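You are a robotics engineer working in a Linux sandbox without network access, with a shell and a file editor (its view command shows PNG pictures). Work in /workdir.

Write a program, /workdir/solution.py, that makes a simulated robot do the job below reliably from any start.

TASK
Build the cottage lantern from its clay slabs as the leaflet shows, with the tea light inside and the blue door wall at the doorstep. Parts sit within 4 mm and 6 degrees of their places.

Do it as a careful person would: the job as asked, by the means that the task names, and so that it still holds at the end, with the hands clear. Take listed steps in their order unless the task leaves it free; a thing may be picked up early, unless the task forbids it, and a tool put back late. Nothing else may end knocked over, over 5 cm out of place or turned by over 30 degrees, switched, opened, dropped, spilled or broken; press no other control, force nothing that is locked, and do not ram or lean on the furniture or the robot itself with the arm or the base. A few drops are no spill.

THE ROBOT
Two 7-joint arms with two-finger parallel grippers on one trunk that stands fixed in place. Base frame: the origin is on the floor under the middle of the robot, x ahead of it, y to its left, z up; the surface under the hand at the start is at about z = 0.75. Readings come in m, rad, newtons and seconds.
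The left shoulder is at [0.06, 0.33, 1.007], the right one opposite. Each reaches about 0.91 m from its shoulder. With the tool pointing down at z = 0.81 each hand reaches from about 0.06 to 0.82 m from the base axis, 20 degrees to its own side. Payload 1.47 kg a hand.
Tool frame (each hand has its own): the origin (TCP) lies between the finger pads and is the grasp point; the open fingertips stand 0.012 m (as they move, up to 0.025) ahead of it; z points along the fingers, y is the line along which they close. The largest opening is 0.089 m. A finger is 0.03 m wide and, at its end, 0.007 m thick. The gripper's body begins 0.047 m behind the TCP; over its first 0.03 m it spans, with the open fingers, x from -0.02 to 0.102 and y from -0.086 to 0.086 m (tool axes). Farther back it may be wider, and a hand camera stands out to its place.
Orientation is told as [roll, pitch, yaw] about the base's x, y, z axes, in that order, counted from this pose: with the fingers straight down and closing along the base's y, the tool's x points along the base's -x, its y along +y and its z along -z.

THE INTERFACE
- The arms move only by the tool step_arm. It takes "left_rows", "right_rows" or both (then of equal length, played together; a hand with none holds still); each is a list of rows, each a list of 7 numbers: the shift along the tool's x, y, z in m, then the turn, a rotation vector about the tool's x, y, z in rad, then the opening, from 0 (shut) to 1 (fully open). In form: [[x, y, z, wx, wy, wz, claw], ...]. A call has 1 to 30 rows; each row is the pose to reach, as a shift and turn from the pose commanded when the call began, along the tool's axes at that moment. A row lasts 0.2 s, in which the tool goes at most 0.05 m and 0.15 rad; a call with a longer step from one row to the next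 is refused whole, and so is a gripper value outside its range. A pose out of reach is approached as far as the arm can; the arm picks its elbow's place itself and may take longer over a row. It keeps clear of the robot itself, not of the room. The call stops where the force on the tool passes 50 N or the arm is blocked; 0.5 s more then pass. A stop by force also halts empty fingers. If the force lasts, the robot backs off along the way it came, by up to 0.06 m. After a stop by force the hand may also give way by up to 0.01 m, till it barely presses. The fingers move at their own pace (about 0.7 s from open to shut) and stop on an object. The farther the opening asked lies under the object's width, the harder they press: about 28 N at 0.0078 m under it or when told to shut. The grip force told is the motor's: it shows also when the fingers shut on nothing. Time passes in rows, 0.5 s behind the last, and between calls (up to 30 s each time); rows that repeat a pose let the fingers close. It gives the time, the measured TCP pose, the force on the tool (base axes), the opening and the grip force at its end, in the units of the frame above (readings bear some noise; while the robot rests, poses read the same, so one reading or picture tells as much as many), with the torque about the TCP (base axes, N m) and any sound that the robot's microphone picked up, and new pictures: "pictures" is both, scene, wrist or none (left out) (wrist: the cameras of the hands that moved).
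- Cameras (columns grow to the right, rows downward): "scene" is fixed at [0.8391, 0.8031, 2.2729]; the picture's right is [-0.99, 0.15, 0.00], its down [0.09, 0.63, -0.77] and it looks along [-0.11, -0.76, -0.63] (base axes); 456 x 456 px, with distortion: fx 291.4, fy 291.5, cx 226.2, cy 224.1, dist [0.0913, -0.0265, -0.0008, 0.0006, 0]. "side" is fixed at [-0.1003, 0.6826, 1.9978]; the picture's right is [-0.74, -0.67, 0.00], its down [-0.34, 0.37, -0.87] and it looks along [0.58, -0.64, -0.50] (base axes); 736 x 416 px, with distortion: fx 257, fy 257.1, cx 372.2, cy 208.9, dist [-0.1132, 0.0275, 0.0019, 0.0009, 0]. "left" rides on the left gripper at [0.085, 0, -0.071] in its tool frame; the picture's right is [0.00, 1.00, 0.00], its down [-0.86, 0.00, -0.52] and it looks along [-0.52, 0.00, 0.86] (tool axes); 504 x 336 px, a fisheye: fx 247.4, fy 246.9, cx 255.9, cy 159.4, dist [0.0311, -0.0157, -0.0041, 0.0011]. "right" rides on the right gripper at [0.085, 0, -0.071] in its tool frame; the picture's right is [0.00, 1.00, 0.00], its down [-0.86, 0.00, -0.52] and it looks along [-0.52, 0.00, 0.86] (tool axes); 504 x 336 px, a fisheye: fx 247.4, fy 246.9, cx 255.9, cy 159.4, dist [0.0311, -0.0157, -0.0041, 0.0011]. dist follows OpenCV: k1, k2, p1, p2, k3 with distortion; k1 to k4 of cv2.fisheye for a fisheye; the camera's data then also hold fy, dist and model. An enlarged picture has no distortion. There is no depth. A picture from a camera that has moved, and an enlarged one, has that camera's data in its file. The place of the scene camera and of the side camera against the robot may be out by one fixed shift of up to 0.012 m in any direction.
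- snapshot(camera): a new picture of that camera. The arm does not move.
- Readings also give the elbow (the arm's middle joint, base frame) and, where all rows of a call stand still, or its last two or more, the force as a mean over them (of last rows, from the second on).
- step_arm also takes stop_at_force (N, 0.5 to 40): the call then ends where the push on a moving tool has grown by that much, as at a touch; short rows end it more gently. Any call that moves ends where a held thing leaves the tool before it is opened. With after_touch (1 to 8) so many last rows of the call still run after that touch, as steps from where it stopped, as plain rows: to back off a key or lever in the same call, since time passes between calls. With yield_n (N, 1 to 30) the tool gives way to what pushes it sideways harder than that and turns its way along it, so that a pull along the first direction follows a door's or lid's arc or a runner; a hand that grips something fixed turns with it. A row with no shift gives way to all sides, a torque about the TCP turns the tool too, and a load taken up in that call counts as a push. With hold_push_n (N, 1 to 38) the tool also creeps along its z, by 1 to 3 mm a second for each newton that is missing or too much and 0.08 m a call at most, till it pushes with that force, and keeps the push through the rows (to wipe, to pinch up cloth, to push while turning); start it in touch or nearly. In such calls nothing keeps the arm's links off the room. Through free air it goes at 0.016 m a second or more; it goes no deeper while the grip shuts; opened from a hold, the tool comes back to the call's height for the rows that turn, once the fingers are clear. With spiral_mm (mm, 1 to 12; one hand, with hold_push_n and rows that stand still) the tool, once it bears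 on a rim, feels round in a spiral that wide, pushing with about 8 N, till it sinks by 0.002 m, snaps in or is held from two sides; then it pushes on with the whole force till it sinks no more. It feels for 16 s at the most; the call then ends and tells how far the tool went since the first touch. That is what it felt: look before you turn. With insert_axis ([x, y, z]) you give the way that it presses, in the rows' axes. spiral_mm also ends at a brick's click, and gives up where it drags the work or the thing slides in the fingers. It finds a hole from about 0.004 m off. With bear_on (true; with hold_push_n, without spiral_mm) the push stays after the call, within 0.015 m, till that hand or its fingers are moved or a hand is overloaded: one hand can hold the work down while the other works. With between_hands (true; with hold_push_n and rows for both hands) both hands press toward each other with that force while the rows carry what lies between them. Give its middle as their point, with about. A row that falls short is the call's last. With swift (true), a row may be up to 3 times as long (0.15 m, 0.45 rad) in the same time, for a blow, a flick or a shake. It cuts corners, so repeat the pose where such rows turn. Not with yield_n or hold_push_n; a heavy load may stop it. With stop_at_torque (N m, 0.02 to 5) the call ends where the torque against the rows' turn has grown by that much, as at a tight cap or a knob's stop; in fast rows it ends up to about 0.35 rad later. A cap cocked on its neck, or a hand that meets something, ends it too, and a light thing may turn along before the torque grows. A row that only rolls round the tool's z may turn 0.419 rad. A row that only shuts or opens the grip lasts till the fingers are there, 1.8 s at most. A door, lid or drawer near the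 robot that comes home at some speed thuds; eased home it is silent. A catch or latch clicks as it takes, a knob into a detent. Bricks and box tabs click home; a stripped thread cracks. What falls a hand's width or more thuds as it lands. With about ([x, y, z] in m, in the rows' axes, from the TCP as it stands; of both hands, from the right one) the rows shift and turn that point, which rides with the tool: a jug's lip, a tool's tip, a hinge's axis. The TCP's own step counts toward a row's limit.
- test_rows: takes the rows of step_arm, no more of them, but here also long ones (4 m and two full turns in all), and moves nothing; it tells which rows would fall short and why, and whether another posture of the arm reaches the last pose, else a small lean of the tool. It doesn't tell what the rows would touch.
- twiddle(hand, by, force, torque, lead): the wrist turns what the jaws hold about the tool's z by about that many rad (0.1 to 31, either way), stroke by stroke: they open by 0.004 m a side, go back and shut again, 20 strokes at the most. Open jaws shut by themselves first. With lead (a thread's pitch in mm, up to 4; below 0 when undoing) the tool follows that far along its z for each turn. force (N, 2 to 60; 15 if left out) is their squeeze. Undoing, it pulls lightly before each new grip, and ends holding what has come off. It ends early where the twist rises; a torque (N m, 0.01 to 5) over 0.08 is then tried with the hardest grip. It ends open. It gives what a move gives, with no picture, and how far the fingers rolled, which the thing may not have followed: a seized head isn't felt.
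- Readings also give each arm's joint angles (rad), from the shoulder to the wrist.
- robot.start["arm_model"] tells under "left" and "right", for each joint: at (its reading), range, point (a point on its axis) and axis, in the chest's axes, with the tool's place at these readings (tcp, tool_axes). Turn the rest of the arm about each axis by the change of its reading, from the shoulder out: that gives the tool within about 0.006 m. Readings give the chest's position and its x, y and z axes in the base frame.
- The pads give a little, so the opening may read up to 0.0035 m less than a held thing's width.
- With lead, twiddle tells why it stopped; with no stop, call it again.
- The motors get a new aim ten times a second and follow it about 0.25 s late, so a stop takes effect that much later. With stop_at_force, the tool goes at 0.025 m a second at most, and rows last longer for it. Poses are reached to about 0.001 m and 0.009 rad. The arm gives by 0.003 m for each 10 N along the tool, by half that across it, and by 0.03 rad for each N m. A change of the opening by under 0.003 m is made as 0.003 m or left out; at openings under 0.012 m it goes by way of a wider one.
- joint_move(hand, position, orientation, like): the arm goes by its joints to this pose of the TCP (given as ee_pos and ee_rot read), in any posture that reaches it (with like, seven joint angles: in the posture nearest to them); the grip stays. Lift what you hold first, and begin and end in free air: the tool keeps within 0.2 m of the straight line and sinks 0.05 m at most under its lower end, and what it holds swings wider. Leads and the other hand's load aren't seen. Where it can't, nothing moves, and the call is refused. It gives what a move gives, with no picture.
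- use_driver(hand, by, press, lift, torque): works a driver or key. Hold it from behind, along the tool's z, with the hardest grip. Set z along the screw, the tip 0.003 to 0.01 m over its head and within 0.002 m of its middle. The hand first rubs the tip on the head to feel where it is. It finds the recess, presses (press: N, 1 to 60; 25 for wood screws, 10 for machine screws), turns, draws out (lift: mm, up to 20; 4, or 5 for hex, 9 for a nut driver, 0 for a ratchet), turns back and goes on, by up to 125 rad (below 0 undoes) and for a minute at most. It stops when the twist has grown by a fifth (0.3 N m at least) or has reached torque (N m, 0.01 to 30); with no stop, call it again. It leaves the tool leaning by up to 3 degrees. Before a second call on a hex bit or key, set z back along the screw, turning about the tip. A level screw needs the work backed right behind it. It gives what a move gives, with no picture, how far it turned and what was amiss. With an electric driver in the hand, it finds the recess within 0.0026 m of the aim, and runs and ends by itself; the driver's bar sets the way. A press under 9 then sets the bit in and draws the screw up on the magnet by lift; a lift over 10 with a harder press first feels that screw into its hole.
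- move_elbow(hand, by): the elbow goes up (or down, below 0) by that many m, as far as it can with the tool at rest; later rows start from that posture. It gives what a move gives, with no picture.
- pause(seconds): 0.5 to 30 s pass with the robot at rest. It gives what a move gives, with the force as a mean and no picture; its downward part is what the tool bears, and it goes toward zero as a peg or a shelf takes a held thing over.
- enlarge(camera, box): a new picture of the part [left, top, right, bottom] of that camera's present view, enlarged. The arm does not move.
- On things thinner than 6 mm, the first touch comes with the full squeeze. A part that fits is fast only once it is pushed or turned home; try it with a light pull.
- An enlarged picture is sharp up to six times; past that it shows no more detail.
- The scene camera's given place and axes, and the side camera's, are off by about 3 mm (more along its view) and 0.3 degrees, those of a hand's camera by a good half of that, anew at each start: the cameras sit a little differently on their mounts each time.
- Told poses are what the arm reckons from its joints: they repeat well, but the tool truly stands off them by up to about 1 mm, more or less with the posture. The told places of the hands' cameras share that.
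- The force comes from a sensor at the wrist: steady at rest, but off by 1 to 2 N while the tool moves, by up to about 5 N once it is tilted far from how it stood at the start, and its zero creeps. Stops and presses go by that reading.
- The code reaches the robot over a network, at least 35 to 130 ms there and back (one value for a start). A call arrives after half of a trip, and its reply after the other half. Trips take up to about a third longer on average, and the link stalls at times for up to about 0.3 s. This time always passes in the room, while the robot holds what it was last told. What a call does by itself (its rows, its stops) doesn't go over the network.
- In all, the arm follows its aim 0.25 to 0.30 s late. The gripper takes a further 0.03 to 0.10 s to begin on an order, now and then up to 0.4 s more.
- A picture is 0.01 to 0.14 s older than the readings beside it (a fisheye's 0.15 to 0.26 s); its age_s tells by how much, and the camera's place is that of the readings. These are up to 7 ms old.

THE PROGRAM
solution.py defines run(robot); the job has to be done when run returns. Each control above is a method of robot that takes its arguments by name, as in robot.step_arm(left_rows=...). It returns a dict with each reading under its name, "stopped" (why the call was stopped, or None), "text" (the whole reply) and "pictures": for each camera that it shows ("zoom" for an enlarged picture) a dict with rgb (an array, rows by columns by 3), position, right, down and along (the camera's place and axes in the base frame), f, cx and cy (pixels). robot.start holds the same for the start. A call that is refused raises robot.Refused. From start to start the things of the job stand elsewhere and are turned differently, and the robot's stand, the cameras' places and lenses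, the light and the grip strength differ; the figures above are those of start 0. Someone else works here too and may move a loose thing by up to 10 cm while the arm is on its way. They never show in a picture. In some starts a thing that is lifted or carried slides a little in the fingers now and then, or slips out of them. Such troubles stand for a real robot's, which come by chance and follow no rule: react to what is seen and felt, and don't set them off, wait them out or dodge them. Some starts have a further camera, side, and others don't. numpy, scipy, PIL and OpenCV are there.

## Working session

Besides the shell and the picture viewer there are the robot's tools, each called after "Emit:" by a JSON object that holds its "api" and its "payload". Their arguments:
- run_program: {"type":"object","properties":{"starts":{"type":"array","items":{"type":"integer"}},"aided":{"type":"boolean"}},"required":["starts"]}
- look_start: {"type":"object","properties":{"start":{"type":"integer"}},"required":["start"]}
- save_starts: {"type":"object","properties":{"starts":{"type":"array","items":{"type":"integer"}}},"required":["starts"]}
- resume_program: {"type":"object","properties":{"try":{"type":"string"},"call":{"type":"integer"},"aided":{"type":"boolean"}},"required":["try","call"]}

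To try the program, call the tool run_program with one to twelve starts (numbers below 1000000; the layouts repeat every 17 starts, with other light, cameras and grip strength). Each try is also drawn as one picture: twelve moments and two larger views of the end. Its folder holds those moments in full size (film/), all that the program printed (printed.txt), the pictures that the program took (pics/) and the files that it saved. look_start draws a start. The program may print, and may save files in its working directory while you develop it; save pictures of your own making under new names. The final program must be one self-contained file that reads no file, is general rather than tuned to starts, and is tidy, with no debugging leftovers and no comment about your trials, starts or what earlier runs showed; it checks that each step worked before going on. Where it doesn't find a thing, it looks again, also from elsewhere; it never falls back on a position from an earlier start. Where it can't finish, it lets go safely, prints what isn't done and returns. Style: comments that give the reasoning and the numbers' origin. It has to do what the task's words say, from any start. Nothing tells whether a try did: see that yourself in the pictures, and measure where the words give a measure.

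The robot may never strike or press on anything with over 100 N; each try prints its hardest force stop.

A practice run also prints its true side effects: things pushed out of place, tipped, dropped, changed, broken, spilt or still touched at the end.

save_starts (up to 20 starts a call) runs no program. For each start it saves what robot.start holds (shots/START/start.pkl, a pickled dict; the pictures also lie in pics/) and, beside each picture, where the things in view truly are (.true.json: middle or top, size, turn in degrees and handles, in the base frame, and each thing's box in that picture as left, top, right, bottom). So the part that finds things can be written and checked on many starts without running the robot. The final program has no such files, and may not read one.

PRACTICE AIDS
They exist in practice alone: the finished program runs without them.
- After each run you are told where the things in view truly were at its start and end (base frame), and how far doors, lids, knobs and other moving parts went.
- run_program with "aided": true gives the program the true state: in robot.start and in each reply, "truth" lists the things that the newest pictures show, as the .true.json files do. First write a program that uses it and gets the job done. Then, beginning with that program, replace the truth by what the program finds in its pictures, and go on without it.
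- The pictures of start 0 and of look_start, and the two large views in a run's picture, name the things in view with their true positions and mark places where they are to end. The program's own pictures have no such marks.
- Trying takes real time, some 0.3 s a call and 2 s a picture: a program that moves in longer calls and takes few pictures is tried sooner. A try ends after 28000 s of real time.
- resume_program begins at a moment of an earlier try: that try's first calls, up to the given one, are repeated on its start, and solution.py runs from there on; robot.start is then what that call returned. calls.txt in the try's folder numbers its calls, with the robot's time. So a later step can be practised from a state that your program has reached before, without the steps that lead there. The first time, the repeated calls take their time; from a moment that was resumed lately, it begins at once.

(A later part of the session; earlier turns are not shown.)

Emit:
{"api": "run_program", "payload": {"starts": [1,2,3,4,5,7], "aided": true}}

```text
start 1: the program ran to its end; ended at 1245 s after 564 calls; force stops 0; side effects: none; picture: runs/019_start1/film.png
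truly, at the start (base frame, m): green floor slab middle [0.567, 0.072, 0.773], turned -173.0 degrees; battery tea light middle [0.387, -0.176, 0.778], turned -171.0 degrees; brown corner post middle [0.539, -0.304, 0.806], turned -125.0 degrees; brown corner post middle [0.462, -0.285, 0.806], turned 74.0 degrees; brown corner post middle [0.47, -0.221, 0.806], turned -32.0 degrees; brown corner post middle [0.427, -0.004, 0.806], turned 11.0 degrees; door wall middle [0.5, 0.275, 0.779], turned -90.0 degrees; long grey wall middle [0.43, 0.275, 0.779], turned -90.0 degrees; short grey wall middle [0.43, 0.405, 0.779], turned -90.0 degrees; short grey wall middle [0.5, 0.405, 0.779], turned -90.0 degrees; window wall middle [0.57, 0.275, 0.779], turned -90.0 degrees; window wall middle [0.64, 0.275, 0.779], turned -90.0 degrees; gable wall middle [0.57, 0.405, 0.795], turned -90.0 degrees; gable wall middle [0.64, 0.405, 0.795], turned -90.0 degrees; ridge beam middle [0.347, 0.253, 0.757], turned 83.0 degrees; crested roof piece middle [0.62, -0.08, 0.795], turned -90.0 degrees
truly, at the end (base frame, m): green floor slab middle [0.567, 0.072, 0.773], turned -173.0 degrees; battery tea light middle [0.567, 0.073, 0.796], turned 150.0 degrees; brown corner post middle [0.5, 0.107, 0.812], turned 97.0 degrees; brown corner post middle [0.51, 0.023, 0.812], turned -173.0 degrees; brown corner post middle [0.623, 0.121, 0.812], turned 7.0 degrees; brown corner post middle [0.633, 0.038, 0.812], turned -83.0 degrees; door wall middle [0.561, 0.114, 0.801], turned -174.0 degrees; long grey wall middle [0.572, 0.03, 0.801], turned -174.0 degrees; short grey wall middle [0.628, 0.08, 0.801], turned 97.0 degrees; short grey wall middle [0.505, 0.066, 0.801], turned 97.0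 degrees; window wall middle [0.562, 0.114, 0.839], turned -174.0 degrees; window wall middle [0.572, 0.031, 0.839], turned -173.0 degrees; gable wall middle [0.629, 0.079, 0.855], turned 97.0 degrees; gable wall middle [0.505, 0.065, 0.855], turned 97.0 degrees; ridge beam middle [0.566, 0.072, 0.891], turned -174.0 degrees; crested roof piece middle [0.622, 0.078, 0.887], turned 6.0 degrees
[274] Looking again: the ridge beam has slipped out of the fingers
[385] Looking again: the left arm stopped: out of reach
[409] Looking again: the left arm stopped: out of reach
[439] Looking again: the left arm stopped: out of reach
[463] Looking again: the left arm stopped: out of reach
[486] Looking again: the left arm stopped: out of reach
[509] Looking again: the left arm stopped: out of reach
[539] Looking again: the left arm stopped: out of reach
[562] Looking again: the left arm stopped: out of reach
[564] Not done, not in place: chimney pot
calls 564 sim 1245 real 1258

start 2: the program ran to its end; ended at 653 s after 323 calls; force stops 0; side effects: none; picture: runs/019_start2/film.png
truly, at the start (base frame, m): green floor slab middle [0.633, -0.025, 0.773], turned 176.0 degrees; battery tea light middle [0.482, -0.168, 0.778], turned -16.0 degrees; brown corner post middle [0.433, 0.02, 0.806], turned 5.0 degrees; brown corner post middle [0.478, -0.528, 0.762], turned -151.0 degrees; brown corner post middle [0.601, -0.5, 0.796], turned 14.0 degrees; brown corner post middle [0.415, -0.31, 0.796], turned -172.0 degrees; door wall middle [0.55, 0.125, 0.779], turned -90.0 degrees; long grey wall middle [0.48, 0.125, 0.779], turned -90.0 degrees; short grey wall middle [0.48, 0.255, 0.779], turned -90.0 degrees; short grey wall middle [0.55,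 0.255, 0.779], turned -90.0 degrees; window wall middle [0.62, 0.125, 0.779], turned -90.0 degrees; window wall middle [0.69, 0.125, 0.779], turned -90.0 degrees; gable wall middle [0.62, 0.255, 0.795], turned -90.0 degrees; gable wall middle [0.69, 0.255, 0.795], turned -90.0 degrees; ridge beam middle [0.396, -0.163, 0.757], turned -95.0 degrees; crested roof piece middle [0.67, -0.23, 0.795], turned -90.0 degrees
truly, at the end (base frame, m): green floor slab middle [0.633, -0.025, 0.773], turned 176.0 degrees; battery tea light middle [0.633, -0.024, 0.796], turned -62.0 degrees; brown corner post middle [0.698, 0.012, 0.812], turned -4.0 degrees; brown corner post middle [0.568, -0.062, 0.812], turned 176.0 degrees; brown corner post middle [0.574, 0.022, 0.812], turned 86.0 degrees; brown corner post middle [0.692, -0.071, 0.812], turned -93.0 degrees; door wall middle [0.636, 0.017, 0.801], turned -4.0 degrees; long grey wall middle [0.63, -0.067, 0.801], turned 176.0 degrees; short grey wall middle [0.571, -0.021, 0.801], turned -95.0 degrees; short grey wall middle [0.55, 0.255, 0.779], turned -90.0 degrees; window wall middle [0.62, 0.125, 0.779], turned -90.0 degrees; window wall middle [0.69, 0.125, 0.779], turned -90.0 degrees; gable wall middle [0.62, 0.255, 0.795], turned -90.0 degrees; gable wall middle [0.69, 0.255, 0.795], turned -90.0 degrees; ridge beam middle [0.396, -0.163, 0.757], turned -95.0 degrees; crested roof piece middle [0.67, -0.23, 0.795], turned -90.0 degrees
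[193] Looking again: no way is found to get the short grey wall into its place
[214] Looking again: no way is found to get the short grey wall into its place
[232] Looking again: no way is found to get the short grey wall into its place
[250] Looking again: no way is found to get the short grey wall into its place
[268] Looking again: no way is found to get the short grey wall into its place
[286] Looking again: no way is found to get the short grey wall into its place
[304] Looking again: no way is found to get the short grey wall into its place
[322] Looking again: no way is found to get the short grey wall into its place
[323] Not done, not in place: short grey wall, window wall, window wall, gable wall, gable wall, ridge beam, crested roof, crested roof, chimney roof, chimney pot
calls 323 sim 653 real 609

start 3: the program ran to its end; ended at 753 s after 408 calls; force stops 0; side effects: none; picture: runs/019_start3/film.png
truly, at the start (base frame, m): green floor slab middle [0.683, -0.101, 0.773], turned -90.0 degrees; battery tea light middle [0.461, -0.199, 0.773], turned -178.0 degrees; brown corner post middle [0.688, -0.415, 0.806], turned 87.0 degrees; brown corner post middle [0.564, -0.349, 0.806], turned 109.0 degrees; brown corner post middle [0.574, -0.164, 0.806], turned 164.0 degrees; brown corner post middle [0.638, -0.342, 0.806], turned -2.0 degrees; door wall middle [0.597, 0.094, 0.779], turned -90.0 degrees; long grey wall middle [0.527, 0.094, 0.779], turned -90.0 degrees; short grey wall middle [0.527, 0.224, 0.779], turned -90.0 degrees; short grey wall middle [0.597, 0.224, 0.779], turned -90.0 degrees; window wall middle [0.667, 0.094, 0.779], turned -90.0 degrees; window wall middle [0.737, 0.094, 0.779], turned -90.0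 degrees; gable wall middle [0.667, 0.224, 0.795], turned -90.0 degrees; gable wall middle [0.737, 0.224, 0.795], turned -90.0 degrees; ridge beam middle [0.526, -0.183, 0.778], turned 86.0 degrees; crested roof piece middle [0.718, -0.261, 0.795], turned -90.0 degrees
truly, at the end (base frame, m): green floor slab middle [0.683, -0.101, 0.773], turned -90.0 degrees; battery tea light middle [0.684, -0.101, 0.796], turned -170.0 degrees; brown corner post middle [0.641, -0.039, 0.812], turned 90.0 degrees; brown corner post middle [0.642, -0.163, 0.812], turned -180.0 degrees; brown corner post middle [0.726, -0.163, 0.812], turned -90.0 degrees; brown corner post middle [0.725, -0.039, 0.812], turned 0.0 degrees; door wall middle [0.642, -0.102, 0.801], turned 90.0 degrees; long grey wall middle [0.725, -0.1, 0.801], turned -90.0 degrees; short grey wall middle [0.684, -0.163, 0.801], turned 0.0 degrees; short grey wall middle [0.683, -0.038, 0.801], turned 0.0 degrees; window wall middle [0.725, -0.1, 0.839], turned -90.0 degrees; window wall middle [0.641, -0.102, 0.839], turned -90.0 degrees; gable wall middle [0.684, -0.163, 0.855], turned 0.0 degrees; gable wall middle [0.683, -0.038, 0.855], turned 0.0 degrees; ridge beam middle [0.684, -0.101, 0.891], turned 90.0 degrees; crested roof piece middle [0.685, -0.156, 0.887], turned -90.0 degrees
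[408] The lantern is built.
calls 408 sim 753 real 614

start 4: the program ran to its end; ended at 709 s after 379 calls; force stops 0; side effects: none; picture: runs/019_start4/film.png
truly, at the start (base frame, m): green floor slab middle [0.632, 0.006, 0.773], turned -91.0 degrees; battery tea light middle [0.487, -0.161, 0.778], turned -15.0 degrees; brown corner post middle [0.762, 0.135, 0.806], turned 41.0 degrees; brown corner post middle [0.557, -0.398, 0.796], turned -12.0 degrees; brown corner post middle [0.486, -0.321, 0.806], turned 78.0 degrees; brown corner post middle [0.489, -0.007, 0.806], turned -179.0 degrees; door wall middle [0.6, 0.225, 0.779], turned -90.0 degrees; long grey wall middle [0.53, 0.225, 0.779], turned -90.0 degrees; short grey wall middle [0.53, 0.355, 0.779], turned -90.0 degrees; short grey wall middle [0.6, 0.355, 0.779], turned -90.0 degrees; window wall middle [0.67, 0.225, 0.779], turned -90.0 degrees; window wall middle [0.74, 0.225, 0.779], turned -90.0 degrees; gable wall middle [0.67, 0.355, 0.795], turned -90.0 degrees; gable wall middle [0.74, 0.355, 0.795], turned -90.0 degrees; ridge beam middle [0.487, 0.126, 0.778], turned -98.0 degrees; crested roof piece middle [0.72, -0.13, 0.795], turned -90.0 degrees
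truly, at the end (base frame, m): green floor slab middle [0.632, 0.006, 0.773], turned -91.0 degrees; battery tea light middle [0.633, 0.006, 0.796], turned 61.0 degrees; brown corner post middle [0.589, -0.055, 0.812], turned -91.0 degrees; brown corner post middle [0.674, -0.056, 0.812], turned -91.0 degrees; brown corner post middle [0.591, 0.069, 0.812], turned 89.0 degrees; brown corner post middle [0.675, 0.068, 0.812], turned -1.0 degrees; door wall middle [0.59, 0.006, 0.801], turned 89.0 degrees; long grey wall middle [0.674, 0.005, 0.801], turned -91.0 degrees; short grey wall middle [0.632, -0.056, 0.801], turned 0.0 degrees; short grey wall middle [0.633, 0.068, 0.801], turned 180.0 degrees; window wall middle [0.675, 0.005, 0.839], turned -91.0 degrees; window wall middle [0.59, 0.006, 0.839], turned -91.0 degrees; gable wall middle [0.634, 0.069, 0.855], turned -1.0 degrees; gable wall middle [0.632, -0.056, 0.855], turned 179.0 degrees; ridge beam middle [0.633, 0.006, 0.891], turned -91.0 degrees; crested roof piece middle [0.633, -0.048, 0.887], turned -91.0 degrees
[178] Looking again: no way is found to get the short grey wall into its place
[379] The lantern is built.
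calls 379 sim 709 real 593

start 5: the program ran to its end; ended at 678 s after 369 calls; force stops 0; side effects: none; picture: runs/019_start5/film.png
truly, at the start (base frame, m): green floor slab middle [0.631, -0.011, 0.773], turned -90.0 degrees; battery tea light middle [0.432, -0.203, 0.778], turned 46.0 degrees; brown corner post middle [0.433, -0.316, 0.806], turned 34.0 degrees; brown corner post middle [0.524, -0.031, 0.806], turned -94.0 degrees; brown corner post middle [0.476, -0.404, 0.806], turned 105.0 degrees; brown corner post middle [0.529, -0.29, 0.806], turned 134.0 degrees; door wall middle [0.546, 0.184, 0.779], turned -90.0 degrees; long grey wall middle [0.476, 0.184, 0.779], turned -90.0 degrees; short grey wall middle [0.477, 0.314, 0.779], turned -90.0 degrees; short grey wall middle [0.547, 0.314, 0.779], turned -90.0 degrees; window wall middle [0.616, 0.184, 0.779], turned -90.0 degrees; window wall middle [0.686, 0.184, 0.779], turned -90.0 degrees; gable wall middle [0.617, 0.314, 0.795], turned -90.0 degrees; gable wall middle [0.687, 0.314, 0.795], turned -90.0 degrees; ridge beam middle [0.481, -0.011, 0.778], turned -90.0 degrees; crested roof piece middle [0.666, -0.171, 0.795], turned -90.0 degrees
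truly, at the end (base frame, m): green floor slab middle [0.631, -0.011, 0.773], turned -90.0 degrees; battery tea light middle [0.631, -0.011, 0.796], turned 103.0 degrees; brown corner post middle [0.589, -0.073, 0.812], turned 180.0 degrees; brown corner post middle [0.673, 0.051, 0.812], turned 0.0 degrees; brown corner post middle [0.59, 0.051, 0.812], turned 90.0 degrees; brown corner post middle [0.673, -0.073, 0.812], turned -90.0 degrees; door wall middle [0.59, -0.012, 0.801], turned -90.0 degrees; long grey wall middle [0.674, -0.011, 0.801], turned -90.0 degrees; short grey wall middle [0.632, 0.051, 0.801], turned 180.0 degrees; short grey wall middle [0.632, -0.073, 0.801], turned 180.0 degrees; window wall middle [0.674, -0.012, 0.839], turned -90.0 degrees; window wall middle [0.59, -0.011, 0.839], turned 90.0 degrees; gable wall middle [0.631, 0.051, 0.855], turned 180.0 degrees; gable wall middle [0.632, -0.073, 0.855], turned 0.0 degrees; ridge beam middle [0.632, -0.011, 0.891], turned -90.0 degrees; crested roof piece middle [0.633, -0.066, 0.887], turned -90.0 degrees
[369] The lantern is built.
calls 369 sim 678 real 594

start 7: the program ran to its end; ended at 656 s after 358 calls; force stops 0; side effects: none; picture: runs/019_start7/film.png
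truly, at the start (base frame, m): green floor slab middle [0.557, -0.118, 0.773], turned 12.0 degrees; battery tea light middle [0.405, -0.283, 0.778], turned 133.0 degrees; brown corner post middle [0.428, -0.206, 0.806], turned 80.0 degrees; brown corner post middle [0.535, -0.441, 0.806], turned 15.0 degrees; brown corner post middle [0.453, -0.42, 0.806], turned 110.0 degrees; brown corner post middle [0.389, -0.409, 0.806], turned 78.0 degrees; door wall middle [0.484, 0.064, 0.779], turned -89.0 degrees; long grey wall middle [0.414, 0.063, 0.779], turned -89.0 degrees; short grey wall middle [0.412, 0.193, 0.779], turned -89.0 degrees; short grey wall middle [0.482, 0.194, 0.779], turned -89.0 degrees; window wall middle [0.554, 0.065, 0.779], turned -89.0 degrees; window wall middle [0.624, 0.066, 0.779], turned -89.0 degrees; gable wall middle [0.552, 0.195, 0.795], turned -89.0 degrees; gable wall middle [0.622, 0.196, 0.795], turned -89.0 degrees; ridge beam middle [0.392, -0.107, 0.778], turned 90.0 degrees; crested roof piece middle [0.59, -0.267, 0.795], turned 87.0 degrees
truly, at the end (base frame, m): green floor slab middle [0.557, -0.118, 0.773], turned 12.0 degrees; battery tea light middle [0.557, -0.118, 0.796], turned 150.0 degrees; brown corner post middle [0.488, -0.089, 0.812], turned 102.0 degrees; brown corner post middle [0.627, -0.146, 0.812], turned -78.0 degrees; brown corner post middle [0.505, -0.172, 0.812], turned -168.0 degrees; brown corner post middle [0.609, -0.064, 0.812], turned 12.0 degrees; door wall middle [0.567, -0.159, 0.801], turned 12.0 degrees; long grey wall middle [0.549, -0.076, 0.801], turned 12.0 degrees; short grey wall middle [0.618, -0.105, 0.801], turned -78.0 degrees; short grey wall middle [0.496, -0.131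, 0.801], turned -78.0 degrees; window wall middle [0.567, -0.159, 0.839], turned 12.0 degrees; window wall middle [0.548, -0.076, 0.839], turned 12.0 degrees; gable wall middle [0.618, -0.104, 0.855], turned -78.0 degrees; gable wall middle [0.497, -0.13, 0.855], turned 102.0 degrees; ridge beam middle [0.558, -0.117, 0.891], turned -168.0 degrees; crested roof piece middle [0.612, -0.105, 0.887], turned 12.0 degrees
[358] The lantern is built.
calls 358 sim 656 real 524
```

```bash
cd /workdir; grep -c BLOCKED runs/019_*/log.txt; grep 'SLID\|HOUSE\|REFUSED step\|SOUND' runs/019_*/log.txt | cut -c10-120
```

```text
runs/019_start1/log.txt:3
runs/019_start2/log.txt:1
runs/019_start3/log.txt:4
runs/019_start4/log.txt:0
runs/019_start5/log.txt:0
runs/019_start7/log.txt:4
start1/log.txt:[114]   SLID post [-0.1  0.2  1.6] 0.5 gain 22
start1/log.txt:[259]   SLID gable [-0.5  0.   5.4] 0.3 gain 28
start1/log.txt:[353]   SLID crested roof [0.7 0.1 3.7] -0.5 gain 77
start3/log.txt:[174]   SLID short grey [0.1 0.1 3.5] 0.1 gain 40
start3/log.txt:[364]   SLID crested roof [ 1.6  0.  -0.3] -4.6 gain 144
start4/log.txt:[153]   SLID short grey [-0.1 -0.8  6.3] -0.1 gain 24
start4/log.txt:[210]   SLID short grey [ 0.1 -1.   3.3] -1.3 gain 26
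start4/log.txt:[335]   SLID crested roof [0.3 0.1 0.4] 0.3 gain 16
start4/log.txt:[372]   SLID chimney pot [-1.   0.1  2.8] -0.4 gain 21
start5/log.txt:[141]   SLID short grey [ 0.4 -0.1  9.8] -0.5 gain 64
```

```bash
cd /workdir; ls; wc -l src/*.py; ls runs | tail -20
```

```text
__pycache__
build.sh
cal0.pkl
col.npy
col.py
col2.py
col3.py
dev.py
dev_sol.py
faces.py
lantern.py
lib.py
m.py
meas.py
mont.py
pics
runs
shots
solution.py
src
start0
sub.py
survey_sol.py
t1.py
t10.py
t11.py
t12.py
t13.py
t14.py
t15.py
t16.py
t17.py
t18.py
t19.py
t2.py
t20.py
t21.py
t22.py
t3.py
t4.py
t5.py
t6.py
t7.py
t8.py
t9.py
v
wrap.py
   66 src/10_geometry.py
  216 src/20_shapes.py
   43 src/30_views.py
  184 src/40_fit.py
  105 src/45_view.py
  119 src/50_search.py
  324 src/55_scene.py
  240 src/60_arm.py
  125 src/65_room.py
  226 src/70_plan.py
  342 src/80_job.py
 1990 total
010_start6
010_start8
011_start0
012_start0
013_start0
013_start3
014_start3
015_start3
016_start3
017_start0
018_start1
018_start2
018_start3
018_start6
019_start1
019_start2
019_start3
019_start4
019_start5
019_start7
```

```bash
cd /workdir; cat src/60_arm.py src/65_room.py
```

```text
# ------------------------------------------------------------------ one arm

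DOWN = pose(np.diag([-1.0, 1, -1]))   # the tool's axes at roll = pitch = yaw = 0
FULL_WIDTH = 0.0888                   # the opening that claw = 1 gives
MOUNT = frame(np.array([-0.52, 0, 0.86]), Y, (0.085, 0, -0.071))   # a hand's camera, as specified
STRETCH = 0.640                       # shoulder to wrist; the arm's model gives 0.649 at most


class Trouble(Exception):
    """A move or a check failed; the caller looks again and tries anew."""


def camera_pose(picture):
    axes = np.column_stack([picture[name] for name in ("right", "down", "along")])
    return pose(Rotation.from_matrix(axes).as_matrix(), picture["position"])


def between(a, b, stride, swing=0.12):
    """Poses from a (left out) to b, no more than stride (m) and swing (rad) apart."""
    way, spin = b[:3, 3] - a[:3, 3], rotvec(inverse(a) @ b)
    count = int(max(norm(way) / stride, norm(spin) / swing)) + 1
    return [shift(way * k / count) @ a @ turn(spin * k / count) for k in range(1, count + 1)]


class Kinematics:
    """The arm's joints as robot.start tells them. All methods take many postures at once."""

    def __init__(self, start, side):
        model = start["arm_model"][side]
        chest = pose(np.transpose(start["chest axes"]), start["chest position"])
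        self.zero, self.range = np.array(model["at"]), np.array(model["range"])
        self.pivots = apply(chest, np.array(model["point"]))
        self.axes = unit(np.array(model["axis"]) @ chest[:3, :3].T)
        self.tool = chest @ pose(np.transpose(model["tool_axes"]), model["tcp"])
        self.shoulder = self.pivots[0]
        self.twists = np.zeros((7, 4, 4))
        self.twists[:, :3, :3] = np.cross(np.eye(3), self.axes[:, None])
        self.twists[:, :3, 3] = np.cross(self.pivots, self.axes)

    def forward(self, q):
        """The tool's poses, and each joint's pivot and axis."""
        T, pivots, axes = np.tile(np.eye(4), (len(q), 1, 1)), [], []
        for twist, pivot, axis, angle in zip(self.twists, self.pivots, self.axes, (q - self.zero).T):
            pivots.append(T[:, :3, :3] @ pivot + T[:, :3, 3])
            axes.append(T[:, :3, :3] @ axis)
            angle = angle[:, None, None]
            T = T @ (np.eye(4) + np.sin(angle) * twist + (1 - np.cos(angle)) * (twist @ twist))
        return T @ self.tool, np.stack(pivots, 1), np.stack(axes, 1)

    def wrist(self, poses):
        """Roughly where the wrist is: 0.247 m up the tool, then 0.076 m toward the shoulder."""
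        z = poses[..., :3, 2]
        back = poses[..., :3, 3] - 0.247 * z
        aside = self.shoulder + 0.2 * Z - back
        return back + 0.076 * unit(aside - z * (aside * z).sum(-1, keepdims=True))

    def solve(self, poses):
        """Postures with the elbow up for these poses, and whether each is safely in range."""
        poses = np.asarray(poses)
        out = self.wrist(poses) - self.shoulder
        q = np.tile([0, 0.3, 0, 1.6, 0, 1.2, 0], (len(poses), 1))
        q[:, 0] = np.arctan2(out[:, 1], out[:, 0]) * self.axes[0, 2]
        free = np.array([1, 1, 0, 1, 1, 1, 1])   # the third joint would swing the elbow aside
        for attempt in range(24):
            T, pivots, axes = self.forward(q)
            spin = Rotation.from_matrix(poses[:, :3, :3] @ T[:, :3, :3].transpose(0, 2, 1)).as_rotvec()
            error = np.c_[poses[:, :3, 3] - T[:, :3, 3], 0.3 * spin]
            if attempt < 2:
                q[:, 6] += (spin * axes[:, 6]).sum(1)
                continue
            J = np.concatenate([np.cross(axes, T[:, None, :3, 3] - pivots), 0.3 * axes], 2) * free[:, None]
            step = np.linalg.solve(J @ J.transpose(0, 2, 1) + 2e-4 * np.eye(7), J @ error[..., None])[..., 0]
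            q += step / np.maximum(1, np.abs(step).max(1, keepdims=True) / 0.35)
            q[:, :6] = np.clip(q[:, :6], self.range[:6, 0] + 0.15, self.range[:6, 1] - 0.15)
        q[:, 6] = (q[:, 6] + np.pi) % (2 * np.pi) - np.pi
        # The robot puts its elbow elsewhere, which shifts the last joint: keep it off its ends.
        return q, ((norm(error) < MM) & (np.abs(q[:, 6]) < self.range[6, 1] - 0.2)
                   & (norm(pivots[:, 5] - self.shoulder) < STRETCH))


class Arm:
    def __init__(self, robot, side):
        self.robot, self.side = robot, side
        self.joints = Kinematics(robot.start, side)
        self.outward = np.sign(self.joints.shoulder[1])
        self.home = shift([0.36, 0.48 * self.outward, 1.08]) @ turn(np.pi * Z) @ DOWN
        self.hand = Link(np.eye(4))   # the tool's pose; a held part hangs on this link
        self.opening = FULL_WIDTH     # the opening asked for
        self.held = self.pinch = None   # the part in the hand, and its width there
        self.failures = []            # poses at which something went wrong
        self._read(robot.start)
        self.aim = self.T             # the pose last commanded; the tool rests within 0.6 mm of it
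        self.lens = robot.start["pictures"][side]
        self.mount, self.biases = MOUNT, []
        self.wood = None

    @property
    def T(self):
        return self.hand.T

    @property
    def grip(self):
        """The held part's pose in the tool's axes."""
        return inverse(self.T) @ self.held.T

    def _read(self, reply):
        axes = Rotation.from_euler("xyz", reply[self.side + "_ee_rot"]).as_matrix()
        self.hand.T = pose(axes, reply[self.side + "_ee_pos"]) @ DOWN
        self.q = np.array(reply[self.side + "_joint angles"])
        self.width = reply[self.side + "_width"]
        self.force = np.array(reply[self.side + "_force"])

    def strain(self, poses):
        """What speaks against poses: a nearly straight arm, or an earlier failure close by."""
        stretch = norm(self.joints.wrist(poses) - self.joints.shoulder)
        cost = np.where(stretch < STRETCH + 0.005, (np.maximum(stretch - 0.58, 0) / 0.05) ** 2, np.inf)
        for T in self.failures:
            alike = (poses[..., :3, :3] * T[:3, :3]).sum((-1, -2)) > 1 + 2 * np.cos(20 * DEG)
            cost += 3 * alike * (norm(poses[..., :3, 3] - T[:3, 3]) < 0.03)
        return cost

    def _rows(self, poses):
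        steps = [inverse(self.aim) @ T for T in poses]
        claw = min(1.0, self.opening / FULL_WIDTH)
        return {self.side + "_rows": [[*map(float, (*T[:3, 3], *rotvec(T), claw))] for T in steps]}

    def follow(self, poses, **options):
        """Go through the poses, a row each, and rest a row so that pictures are sharp.

        Returns why the robot stopped, or None. Calls are cut at 22 rows, where the turn
        since the call's start is still under half a circle.
        """
        poses = [*poses, poses[-1]]
        for first in range(0, len(poses), 22):
            part = poses[first:first + 22]
            try:
                reply = self.robot.step_arm(**self._rows(part), **options)
            except self.robot.Refused as refusal:
                return str(refusal)
            self._read(reply)
            way = [T for a, b in zip([self.aim, *part], part) for T in between(a, b, 0.3 * MM)]
            self.aim = min(way, key=lambda T: norm((T - self.T)[:3, 3])) if reply["stopped"] else part[-1]
            apart, turned = offset(self.aim, self.T)
            if apart > 5 * MM or turned > 3 * DEG:
                self.aim = self.T
                return reply["stopped"] or "out of reach"
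            if reply["stopped"]:
                return reply["stopped"]
        return None

    def go(self, T, stride=0.03, **options):
        return self.follow(between(self.aim, T, stride), **options)

    def check_hold(self):
        """The pads give by up to 3.5 mm; fingers that have shut further have lost the part."""
        if self.held and self.width < self.pinch - 4.5 * MM:
            part, self.held = self.held, None
            part.set(LOST, part.T)
            raise Trouble(f"the {part.kind} has slipped out of the fingers")

    def insist(self, stopped):
        """Go on only if a move has run to its end, with the load still in the hand."""
        self.check_hold()
        if stopped:
            self.failures.append(self.T)
            raise Trouble(f"the {self.side} arm stopped: {stopped}")

    def swing(self, T, q, halvings=3):
        """Go to a pose by the joints, for a change of posture. The robot may refuse a long
        swing with a load; then the same way is gone in halves, and at last by rows."""
        R = (T @ DOWN)[:3, :3]
        yaw = np.arctan2(R[1, 0], R[0, 0])
        R = turn(-yaw * Z)[:3, :3] @ R
        angles = np.array([np.arctan2(-R[1, 2], R[1, 1]), np.arctan2(-R[2, 0], R[0, 0]), yaw])
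        try:
            reply = self.robot.joint_move(hand=self.side, position=T[:3, 3].tolist(),
                                          orientation=angles.tolist(), like=q.tolist())
        except self.robot.Refused:
            if not halvings:
                return self.go(T)
            middle = (self.q + q) / 2
            halfway = self.joints.forward(middle[None])[0][0]
            return self.swing(halfway, middle, halvings - 1) or self.swing(T, q, halvings - 1)
        self._read(reply)
        self.aim = self.T if reply["stopped"] else T
        return reply["stopped"]

    def open(self, width):
        if width != self.opening:
            self.opening = width
            self.follow([self.aim])

    def facing(self, eye, target, right):
        """The tool's pose that puts the camera at eye, with target in the picture's upper
        half (15 degrees over its axis), where the fingers hide nothing."""
        return frame(target - eye, right, eye) @ turn(-15 * DEG * X) @ inverse(self.mount)

    def picture(self, points):
        """An enlarged picture of as much of these points as the hand's camera sees."""
        palm_edge = apply(self.T, np.array([35, 0, -46]) * MM)
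        lens, local = self.lens, apply(inverse(self.T @ self.mount), np.vstack([points, palm_edge]))
        angle = np.arctan2(norm(local[:, :2]), local[:, 2])
        radius = lens["f"] * angle * np.polyval([*lens["dist"][::-1], 1], np.minimum(angle, 1.2) ** 2)
        pixels = [lens["cx"], lens["cy"]] + radius[:, None] * unit(local[:, :2])
        size = np.array(lens["rgb"].shape[1::-1])
        low, high = np.clip([pixels[:-1].min(0), pixels[:-1].max(0)], 0, [size[0], pixels[-1, 1]])
        half = np.maximum((high - low) / 2, size[0] / 12)   # sharp up to six times
        middle = np.clip((low + high) / 2, half, size - half)
        box = [int(round(v)) for v in (*(middle - half), *(middle + half))]
        return self.robot.enlarge(camera=self.side, box=box)["pictures"]["zoom"]

    def view(self, points):
        """The picture with its camera's chain. The joints' reckoning is out by up to 1 mm, and
        the mount by about 0.4 mm once it is calibrated."""
        picture = self.picture(points)
        # A picture tells its pose with less noise than the readings have, but with an error of
        # about 1 mm that is fixed in the base's axes: their mean difference gives that.
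        told, expected = camera_pose(picture), self.T @ MOUNT
        self.biases.append([(told - expected)[:3, 3], rotvec(told @ inverse(expected))])
        place, spin = np.mean(self.biases, 0)
        self.hand.T = pose((turn(-spin) @ told)[:3, :3], told[:3, 3] - place) @ inverse(MOUNT)
        tool = Link(self.T, [.4, .4, .4, .07, .07, .07])
        return View(picture, [tool, Link(self.mount, [.4, .4, .4, .15, .15, .15])],
                    hand_bodies(self.T, self.width), self.wood)

    def calibrate(self):
        """The camera sits up to 3 mm off its told place. The open fingers, whose places are
        known, show by how much; depth is the weakest, so three starts are tried along it."""
        picture = self.picture(apply(self.T, np.array(box(0.018, 0.06, (-0.02, 0.016)))))
        *fingers, palm = hand_bodies(np.eye(4), self.width)
        best = 0
        for depth in (-3 * MM, 0, 3 * MM):
            mount = Link(MOUNT, [2, 2, 2, .03, .03, .03])
            mount.T = shift(depth * Z) @ mount.T
            fit(fingers, [View(picture, [mount])], [palm], 2 * MM, cameras=True)
            support = sum(finger.support for finger in fingers)
            if support > best:
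                best, self.mount = support, mount.T


# ------------------------------------------------------------------ room for the hand

def hand_boxes(inner, outer):
    """The hand as boxes (ranges of x, |y|, z in the tool's axes), for all openings between
    inner and outer. Measured from pictures of one hand taken by the other."""
    h0, h = inner / 2 / MM, outer / 2 / MM
    t, t0 = max(tip(inner), tip(outer)) / MM, min(tip(inner), tip(outer)) / MM
    return MM * np.array([
        [(-12.5, 12.5), (h0, h + 7), (t0 - 41, t)], [(-16, 16), (h0, h + 7), (t0 - 41, t - 2.5)],   # pad
        [(-8.5, 8.5), (h0, h + 13.5), (t0 - 41, t - 10)], [(-15, 15), (h0, h + 18), (t0 - 52, t - 40)],
        [(-15, 15), (0, h + 18), (-60, t - 52)],                                                   # inner links
        [(-8, 8), (0, h + 32), (-60, t - 50)], [(-8, 8), (0, min(h + 50, 86)), (-70, t - 57)],     # outer links
        [(-25, 35), (0, 53), (-100, -46)], [(-39, 37), (0, 53), (-150, -100)],                     # palm
        [(-59, -30), (0, 21), (-125, -84)],                                                        # sensor
        [(70, 114), (0, 16), (-101, -64)], [(35, 80), (0, 8), (-128, -88)],                        # camera
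        [(-55, 55), (0, 55), (-310, -150)]])                                                       # wrist


def box_corners(boxes):
    corners = np.vstack([box(*ranges) for ranges in boxes])
    return np.vstack([corners, mirrored(corners, Y)])


def gap(points, boxes, far=0.03):
    """The least distance from the points to the boxes (and their mirror images), up to far."""
    points = np.c_[points[:, 0], np.abs(points[:, 1]), points[:, 2]]
    near = ((points > boxes[:, :, 0].min(0) - far) & (points < boxes[:, :, 1].max(0) + far)).all(1)
    points = np.float32(points[near, None])
    outside = np.maximum(np.maximum(np.float32(boxes[:, :, 0]) - points, points - np.float32(boxes[:, :, 1])), 0)
    return np.sqrt(np.einsum("nbk,nbk->nb", outside, outside).min(initial=far ** 2))


@lru_cache
def hand_shape(width_mm):
    """One hand as an obstacle to the other."""
    boxes = hand_boxes(width_mm * MM, width_mm * MM) / MM
    return Shape([(corners, DARK, 0) for ranges in boxes for corners in (box(*ranges), mirrored(box(*ranges), Y))], spacing=5)


class Room:
    """The obstacles as they stand now, as clouds of surface points."""

    def __init__(self, bodies, ground):
        self.ground = ground
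        self.clouds = [apply(body.T, body.shape.cloud) for body in bodies]
        self.bounds = np.array([(cloud.min(0), cloud.max(0)) for cloud in self.clouds]).reshape(-1, 2, 3)

    def near(self, points, far):
        close = ((self.bounds[:, 0] < points.max(0) + far) & (self.bounds[:, 1] > points.min(0) - far)).all(1)
        return np.vstack([np.zeros((0, 3)), *itertools.compress(self.clouds, close)])

    def around(self, T, boxes, far=0.03):
        """The boxes' distance from the things, at this pose."""
        return gap(apply(inverse(T), self.near(apply(T, box_corners(boxes)), far)), boxes, far)

    def over_ground(self, poses, corners):
        corners = corners @ poses[..., :3, :3].swapaxes(-1, -2) + poses[..., None, :3, 3]
        return (corners[..., 2] - self.ground(corners)).min(-1)

    def round_forearm(self, pivots, far=0.03):
        """The distance from the things of the arm between elbow and wrist, 0.06 m in radius."""
        spine = np.linspace(pivots[3], pivots[5], 10)
        points = self.near(spine, 0.06 + far)[::3]
        return min(norm(points[:, None] - spine).min(initial=0.06 + far), (spine[:, 2] - self.ground(spine)).min()) - 0.06


# ------------------------------------------------------------------ ways to hold a part

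def pinches(kind):
    """Pairs of faces that the pads can take: (axis, width, spots between the faces, how far
    the tips may reach past a spot, what speaks against it). Lengths in mm."""
    if kind in ROUND:
        width, spots, depths = {"tea light": (38, [10], (5, 0, -4)), "chimney pot": (20.6, [9, 15], (8, 3, -2))}[kind]
        return [(level(k * np.pi / 12), width, [z * Z for z in spots], depths, 0) for k in range(12)]
    if kind == "corner post":
        return [(axis, 24, np.outer([-33, -20, 0, 20, 33], Z), (13, 7, 2), 0) for axis in (X, Y)]
    if kind == "ridge beam":
        return [(Y, 14, [(x, 0, 12) for x in (0, -18, 18, -38, 38, -62, 62)], (8, 4, 0), 0),
                (Z, 22.9, [(x, 0, 11.45) for x in (0, -20, 20, -37, 37)], (4.5, 2), 1)]
    if "roof" in kind:
        handle = [(Y, 10)] if kind == "crested roof" else [(X, 22), (Y, 22)]
        slopes = [(unit(np.array([0, side * 44.5, 64.2])), 6.6, [(x, side * y, z) for x in (-12, 12) for y, z in ((30, 27.7), (54, 11.1))],
                   (8, 2), 3) for side in (1, -1)]
        return [*[(axis, width, [(0, 0, 61), (0, 0, 66)], (9, 5, 1), 0) for axis, width in handle], *slopes,
                (X, 53.6, [(0, 0, 48.5), (0, 33, 25.7), (0, -33, 25.7)], (10, 3), 3)]
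    half, _, top = SHAPES[kind].corners.max(0) / MM
    grip = 50 if kind == "gable wall" else 30
    faces = [(x, 0, z) for x, z in [(0, grip), *itertools.product((14 - half, half - 14), (12, min(grip, 38)))]]
    edges = [(X, 2 * half, [(0, 0, 19), (0, 0, 30)], (2,), 2)] if half < 40 else []
    if kind != "gable wall":
        edges.append((Z, top, [(x, 0, top / 2) for x in (0, 16 - half, half - 16)], (2,), 2))
    return [(Y, 8, faces, (11, 6, 1), 0), *edges]


Holds = namedtuple("Holds", "T width cost fits")   # the tool's poses in a part's axes, as arrays


@lru_cache
def holds_of(kind):
    """All the ways to pinch a part: from every side, in steps of 15 degrees. Deep grips near
    the part's middle cost least, as the part is least likely to turn in them."""
    shape, rows = SHAPES[kind], []
    for axis, width, spots, depths, cost in pinches(kind):
        first = unit(np.cross(axis, Z if abs(axis[2]) < 0.5 else X))
        for angle, side, spot, depth in itertools.product(np.arange(24) * np.pi / 12, (1, -1), spots, depths):
            z = np.cos(angle) * first + np.sin(angle) * np.cross(axis, first)
            T = pose(np.column_stack([side * np.cross(axis, z), side * axis, z]),
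                     np.array(spot) * MM + (depth * MM - tip(width * MM)) * z)
            rows.append((T, width * MM, cost + ((depths[0] - depth) / 8) ** 2 + (np.hypot(*spot[:2]) / 30) ** 2))

    @lru_cache(None)
    def fits(k):
        """Whether the hand gets there and meets the part with nothing but its pads."""
        T, width, _ = rows[k]
        boxes = hand_boxes(width + 2.6 * MM, width + 16 * MM)
        boxes[:, 2] += [-0.03, MM]
        return gap(apply(inverse(T), np.vstack([shape.points, shape.cloud])), boxes, 2 * MM) > MM

    return Holds(*map(np.array, zip(*rows)), fits)


def one_hold(T, width):
    return Holds(T[None], np.array([width]), np.zeros(1), lambda k: True)
```

```bash
cd /workdir; cat src/70_plan.py
```

```text
# ------------------------------------------------------------------ choosing holds and routes

LEAN = 70 * DEG   # a hand that leans further has its wrist on the table
BACK = 0.06       # how far the hand stands back along its fingers before and after a grip
HOVER = 0.03      # how far over its entry a part waits for the first look
DETOUR = 5        # what one more grip costs; a lean of 30 degrees costs 1

Choice = namedtuple("Choice", "cost pose opening", defaults=(np.inf, None, None))
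# A route's first leg: the arm, its hold and opening, and the part's pose at the leg's end.
Leg = namedtuple("Leg", "cost action arm hold width opening pose", defaults=(np.inf, *[None] * 6))


def cheapest(options, default):
    return min(options, key=lambda option: option.cost, default=default)


class Station:
    """One arm at a part that has any of these poses: what each hold costs there.

    bound is the part of the cost that is quick to tell: lean, weighted by care, and strain.
    The hand must be able to rise by rise with the part, and to back off without it.
    """

    def __init__(self, arm, room, holds, poses, rise, care=1, spares=(16 * MM, 8 * MM), extra=0):
        self.arm, self.room, self.holds, self.poses, self.rise, self.spares = arm, room, holds, poses, rise, spares
        self.tools = poses[:, None] @ holds.T
        lean = np.arccos(np.clip(-self.tools[..., 2, 2], -1, 1))
        self.bound = (np.where(lean < LEAN, care * (lean / (30 * DEG)) ** 2, np.inf) + extra
                      + np.maximum(arm.strain(self.tools), arm.strain(shift(rise * Z) @ self.tools)))
        self.choose = lru_cache(None)(self._choose)

    def _choose(self, k):
        """The best of the poses for this hold."""
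        best = Choice()
        for s in np.argsort(self.bound[:, k])[:8]:
            if self.bound[s, k] + 0.5 < best.cost:
                best = cheapest([best, self.exact(s, k)], None)
        return best

    def exact(self, s, k):
        T, width, best = self.tools[s, k], self.holds.width[k], Choice()
        if self.bound[s, k] == np.inf:
            return best
        way = [T, T @ shift(-BACK / 2 * Z), T @ shift(-BACK * Z)]
        way += [shift(height * Z) @ T for height in np.linspace(0, self.rise, int(self.rise / 0.03) + 2)[1:]]
        for narrow, spare in enumerate(self.spares):
            boxes = hand_boxes(width, min(width + spare, FULL_WIDTH))
            # The ground's height is known a millimetre better than the things' places.
            clear = self.room.over_ground(T, box_corners(boxes)) + MM
            for step in way:
                if clear > 2.5 * MM:
                    clear = min(clear, self.room.around(step, boxes, 12 * MM))
            cost = self.bound[s, k] + (6 * MM / clear) ** 2 + narrow if clear > 2.5 * MM else np.inf
            best = cheapest([best, Choice(cost, self.poses[s], min(width + spare, FULL_WIDTH))], None)
            if clear > 6 * MM:
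                break
        if best.cost < np.inf:
            q, solved = self.arm.joints.solve([T, way[2], way[-1]])
            if solved.all() and self.room.round_forearm(self.arm.joints.forward(q)[1][0]) > 15 * MM:
                return best
        return Choice()


def usable_holds(holds, stations, limit=lambda: np.inf):
    """Yields (cost, index) of the holds that work at all the stations, promising ones first,
    till no further one can get under the limit."""
    bound = holds.cost + sum(station.bound.min(0) for station in stations)
    for k in np.argsort(bound):
        if not bound[k] + 0.5 < limit():
            return
        cost = holds.cost[k] if holds.fits(k) else np.inf
        for station in stations:
            if cost < limit():
                cost += station.choose(k).cost
        if cost < limit():
            yield cost, k


def best_hold(holds, stations, limit=np.inf):
    best = [limit, None]
    for best[:] in usable_holds(holds, stations, lambda: best[0]):
        pass
    return best if best[1] is not None else [np.inf, None]


class Planner:
    """Routes of one part to one place: direct, by way of a free spot, or from hand to hand."""

    def __init__(self, scene, arms, part, place):
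        self.scene, self.arms, self.part, self.place = scene, arms, part, place
        self.room = Room(scene.bodies(part), scene.ground)
        self.all = holds_of(part.kind)
        self.sources = [(arm, one_hold(inverse(arm.grip), arm.pinch), []) for arm in arms if arm.held is part]
        self.sources = self.sources or [(arm, self.all, [Station(arm, self.room, self.all, part.T[None], BACK)])
                                        for arm in arms]
        self.targets = {arm: self.target(arm, self.all) for arm in arms}

    def target(self, arm, holds):
        """A lean counts double at the house, and the fingers need to open by 4 mm a side only."""
        poses = self.scene.goal(self.place) @ symmetries(self.part.kind)
        return Station(arm, self.room, holds, poses, self.place.entry + HOVER, 2, [8 * MM])

    def leg(self, cost, source, k, action, end):
        """A part at rest is first of all taken; a held one goes on to the end station."""
        arm, holds, start = source
        if cost == np.inf:
            return Leg()
        choice = (start[0] if start else end).choose(k)
        return Leg(cost, "take" if start else action, arm, holds.T[k], holds.width[k], choice.opening, choice.pose)

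    def carry(self, action, station_for, limit):
        best = Leg(limit)
        for source in self.sources:
            arm, holds, start = source
            end = station_for(arm, holds)
            cost, k = best_hold(holds, [*start, end], best.cost)
            best = cheapest([best, self.leg(cost, source, k, action, end)], None)
        return best if best.action else Leg()

    def direct(self, limit=np.inf):
        return self.carry("place", lambda arm, holds: self.targets[arm] if holds is self.all else self.target(arm, holds), limit)

    def free_spots(self, axes):
        """Poses on the board, with the part turned like this but for its heading, that leave
        20 mm all round it; those nearest to both arms come first."""
        shape, board = self.part.shape, self.scene.board.T
        grid = np.array(list(itertools.product(np.arange(-0.14, 0.15, 0.02), np.arange(-0.38, 0.39, 0.02), [0])))
        grid = apply(board, grid)
        spots, outline = [], np.array(box(*shape.bounds))
        for count, at in enumerate(grid[np.argsort(norm(grid[:, :2] - [0.42, 0]))]):
            for heading in (np.arange(4) / 4 + count % 3 / 12) * 2 * np.pi:
                T = pose(board[:3, :3], at) @ turn(heading * Z) @ pose(axes) @ shift(-shape.middle)
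                T = shift((at[2] + 10 * MM - apply(T, shape.hull)[:, 2].min()) * Z) @ T
                inside = (np.abs(apply(inverse(board) @ T, outline)[:, :2]) < [0.148, 0.388]).all()
                if inside and self.room.around(T, shape.bounds[None]) > 20 * MM:
                    spots.append(T)
        return np.array(spots[:240:3]).reshape(-1, 4, 4)

    @cached_property
    def parking(self):
        """Spots where the part can stand upright, and what it costs to go on from each."""
        spots = self.free_spots(np.eye(3))
        onward = np.full(len(spots), np.inf)
        for arm in self.arms:
            cost, k = best_hold(self.all, [self.targets[arm]])
            if k is not None and len(spots):
                again = Station(arm, self.room, one_hold(self.all.T[k], self.all.width[k]), spots, BACK)
                onward = np.minimum(onward, [DETOUR + cost + again.exact(s, 0).cost for s in range(len(spots))])
        return spots[onward < np.inf], onward[onward < np.inf]

    def parked(self, arm, holds):
        spots, onward = self.parking
        return Station(arm, self.room, holds, spots, BACK, extra=onward[:, None])

    def by_parking(self, limit):
        return self.carry("park", self.parked, limit) if len(self.parking[0]) else Leg()

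    def meeting(self, giver, given, taker, taken):
        """Where the part can be for both holds: over the board, each hand leaning in from its side."""
        near_edge = self.scene.board.T[0, 3] - 0.16
        poses = turns(Rotation.random(3000, random_state=0).as_rotvec())
        poses = shift([max(0.42, near_edge + 0.03), 0, 1.0]) @ poses @ shift(-self.part.shape.middle)
        sides = [(arm, poses @ hold) for arm, hold in ((giver, given), (taker, taken))]
        cost = sum(arm.strain(tools) + 6 * (1 - tools[:, :3, 2] @ unit(np.array([0.3, -arm.outward, -0.7])))
                   for arm, tools in sides)
        order = np.argsort(cost)[:30]
        solved = np.all([arm.joints.solve(tools[order] @ shift(-back * Z))[1] for arm, tools in sides for back in (0, BACK)], 0)
        return Choice(cost[order[solved][0]], poses[order[solved][0]]) if solved.any() else Choice()

    def by_handover(self, limit):
        best = Leg(limit)
        for (giver, holds, start), parked in itertools.product(self.sources, (False, True)):
            if parked and (best.action or not len(self.parking[0])):
                continue
            taker = next(arm for arm in self.arms if arm is not giver)
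            end = self.parked(taker, self.all) if parked else self.targets[taker]
            firsts = list(itertools.islice(usable_holds(holds, start), 120))
            seconds = list(itertools.islice(usable_holds(self.all, [end]), 120)) if firsts else []
            for (cost, a), (more, b) in sorted(itertools.product(firsts, seconds), key=lambda pair: pair[0][0] + pair[1][0]):
                cost += more + DETOUR
                if cost + 1 > best.cost:
                    break
                clear = hands_apart(holds.T[a], holds.width[a], self.all.T[b], self.all.width[b])
                if clear > 4 * MM and cost + (10 * MM / clear) ** 2 + 0.5 < best.cost:
                    where = self.meeting(giver, holds.T[a], taker, self.all.T[b])
                    cost += (10 * MM / clear) ** 2 + where.cost
                    if cost < best.cost:
                        best = (self.leg(cost, (giver, holds, start), a, None, None) if start else
                                Leg(cost, "hand over", taker, self.all.T[b], self.all.width[b], self.all.width[b] + 12 * MM, where.pose))
        return best if best.action else Leg()

    def way_out(self):
        """Somewhere to set a held part down: upright, else as it lay, else as it hangs."""
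        for T in (np.eye(4), self.part.lay, self.part.T):
            spots = self.free_spots(T[:3, :3])
            if len(spots):
                leg = self.carry("park", lambda arm, holds: Station(arm, self.room, holds, spots, BACK), np.inf)
                if leg.action:
                    return leg
        return Leg()


def hands_apart(given, given_width, taken, taken_width):
    """The least distance between two hands on one part, as they open and back off."""
    rel = inverse(given) @ taken
    if norm(apply(rel, -0.09 * Z) + 0.09 * Z) < 0.09:   # the palms are 0.06 m thick at the least
        return 0
    boxes = hand_boxes(given_width, given_width + 12 * MM)
    boxes[:, 2, 0] -= BACK / 2
    return min(gap(apply(rel, hand_shape(round(taken_width / MM) + spare).cloud), boxes, 15 * MM) for spare in (0, 12))


def next_leg(scene, arms, place):
    """The first leg of the cheapest route that gets a part into the place."""
    parts = [arm.held for arm in arms if arm.held] or [part for part in scene.parts if part.kind == place.kind and part.state == LOOSE]
    planners = [Planner(scene, arms, part, place) for part in parts]
    best, chosen = Leg(), None
    for way in (Planner.direct, Planner.by_parking, Planner.by_handover):
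        for planner in planners:
            if way is Planner.direct or best.cost > 2 * DETOUR:
                leg = way(planner, best.cost)
                if leg.cost < best.cost:
                    best, chosen = leg, planner.part
    return best, chosen
```

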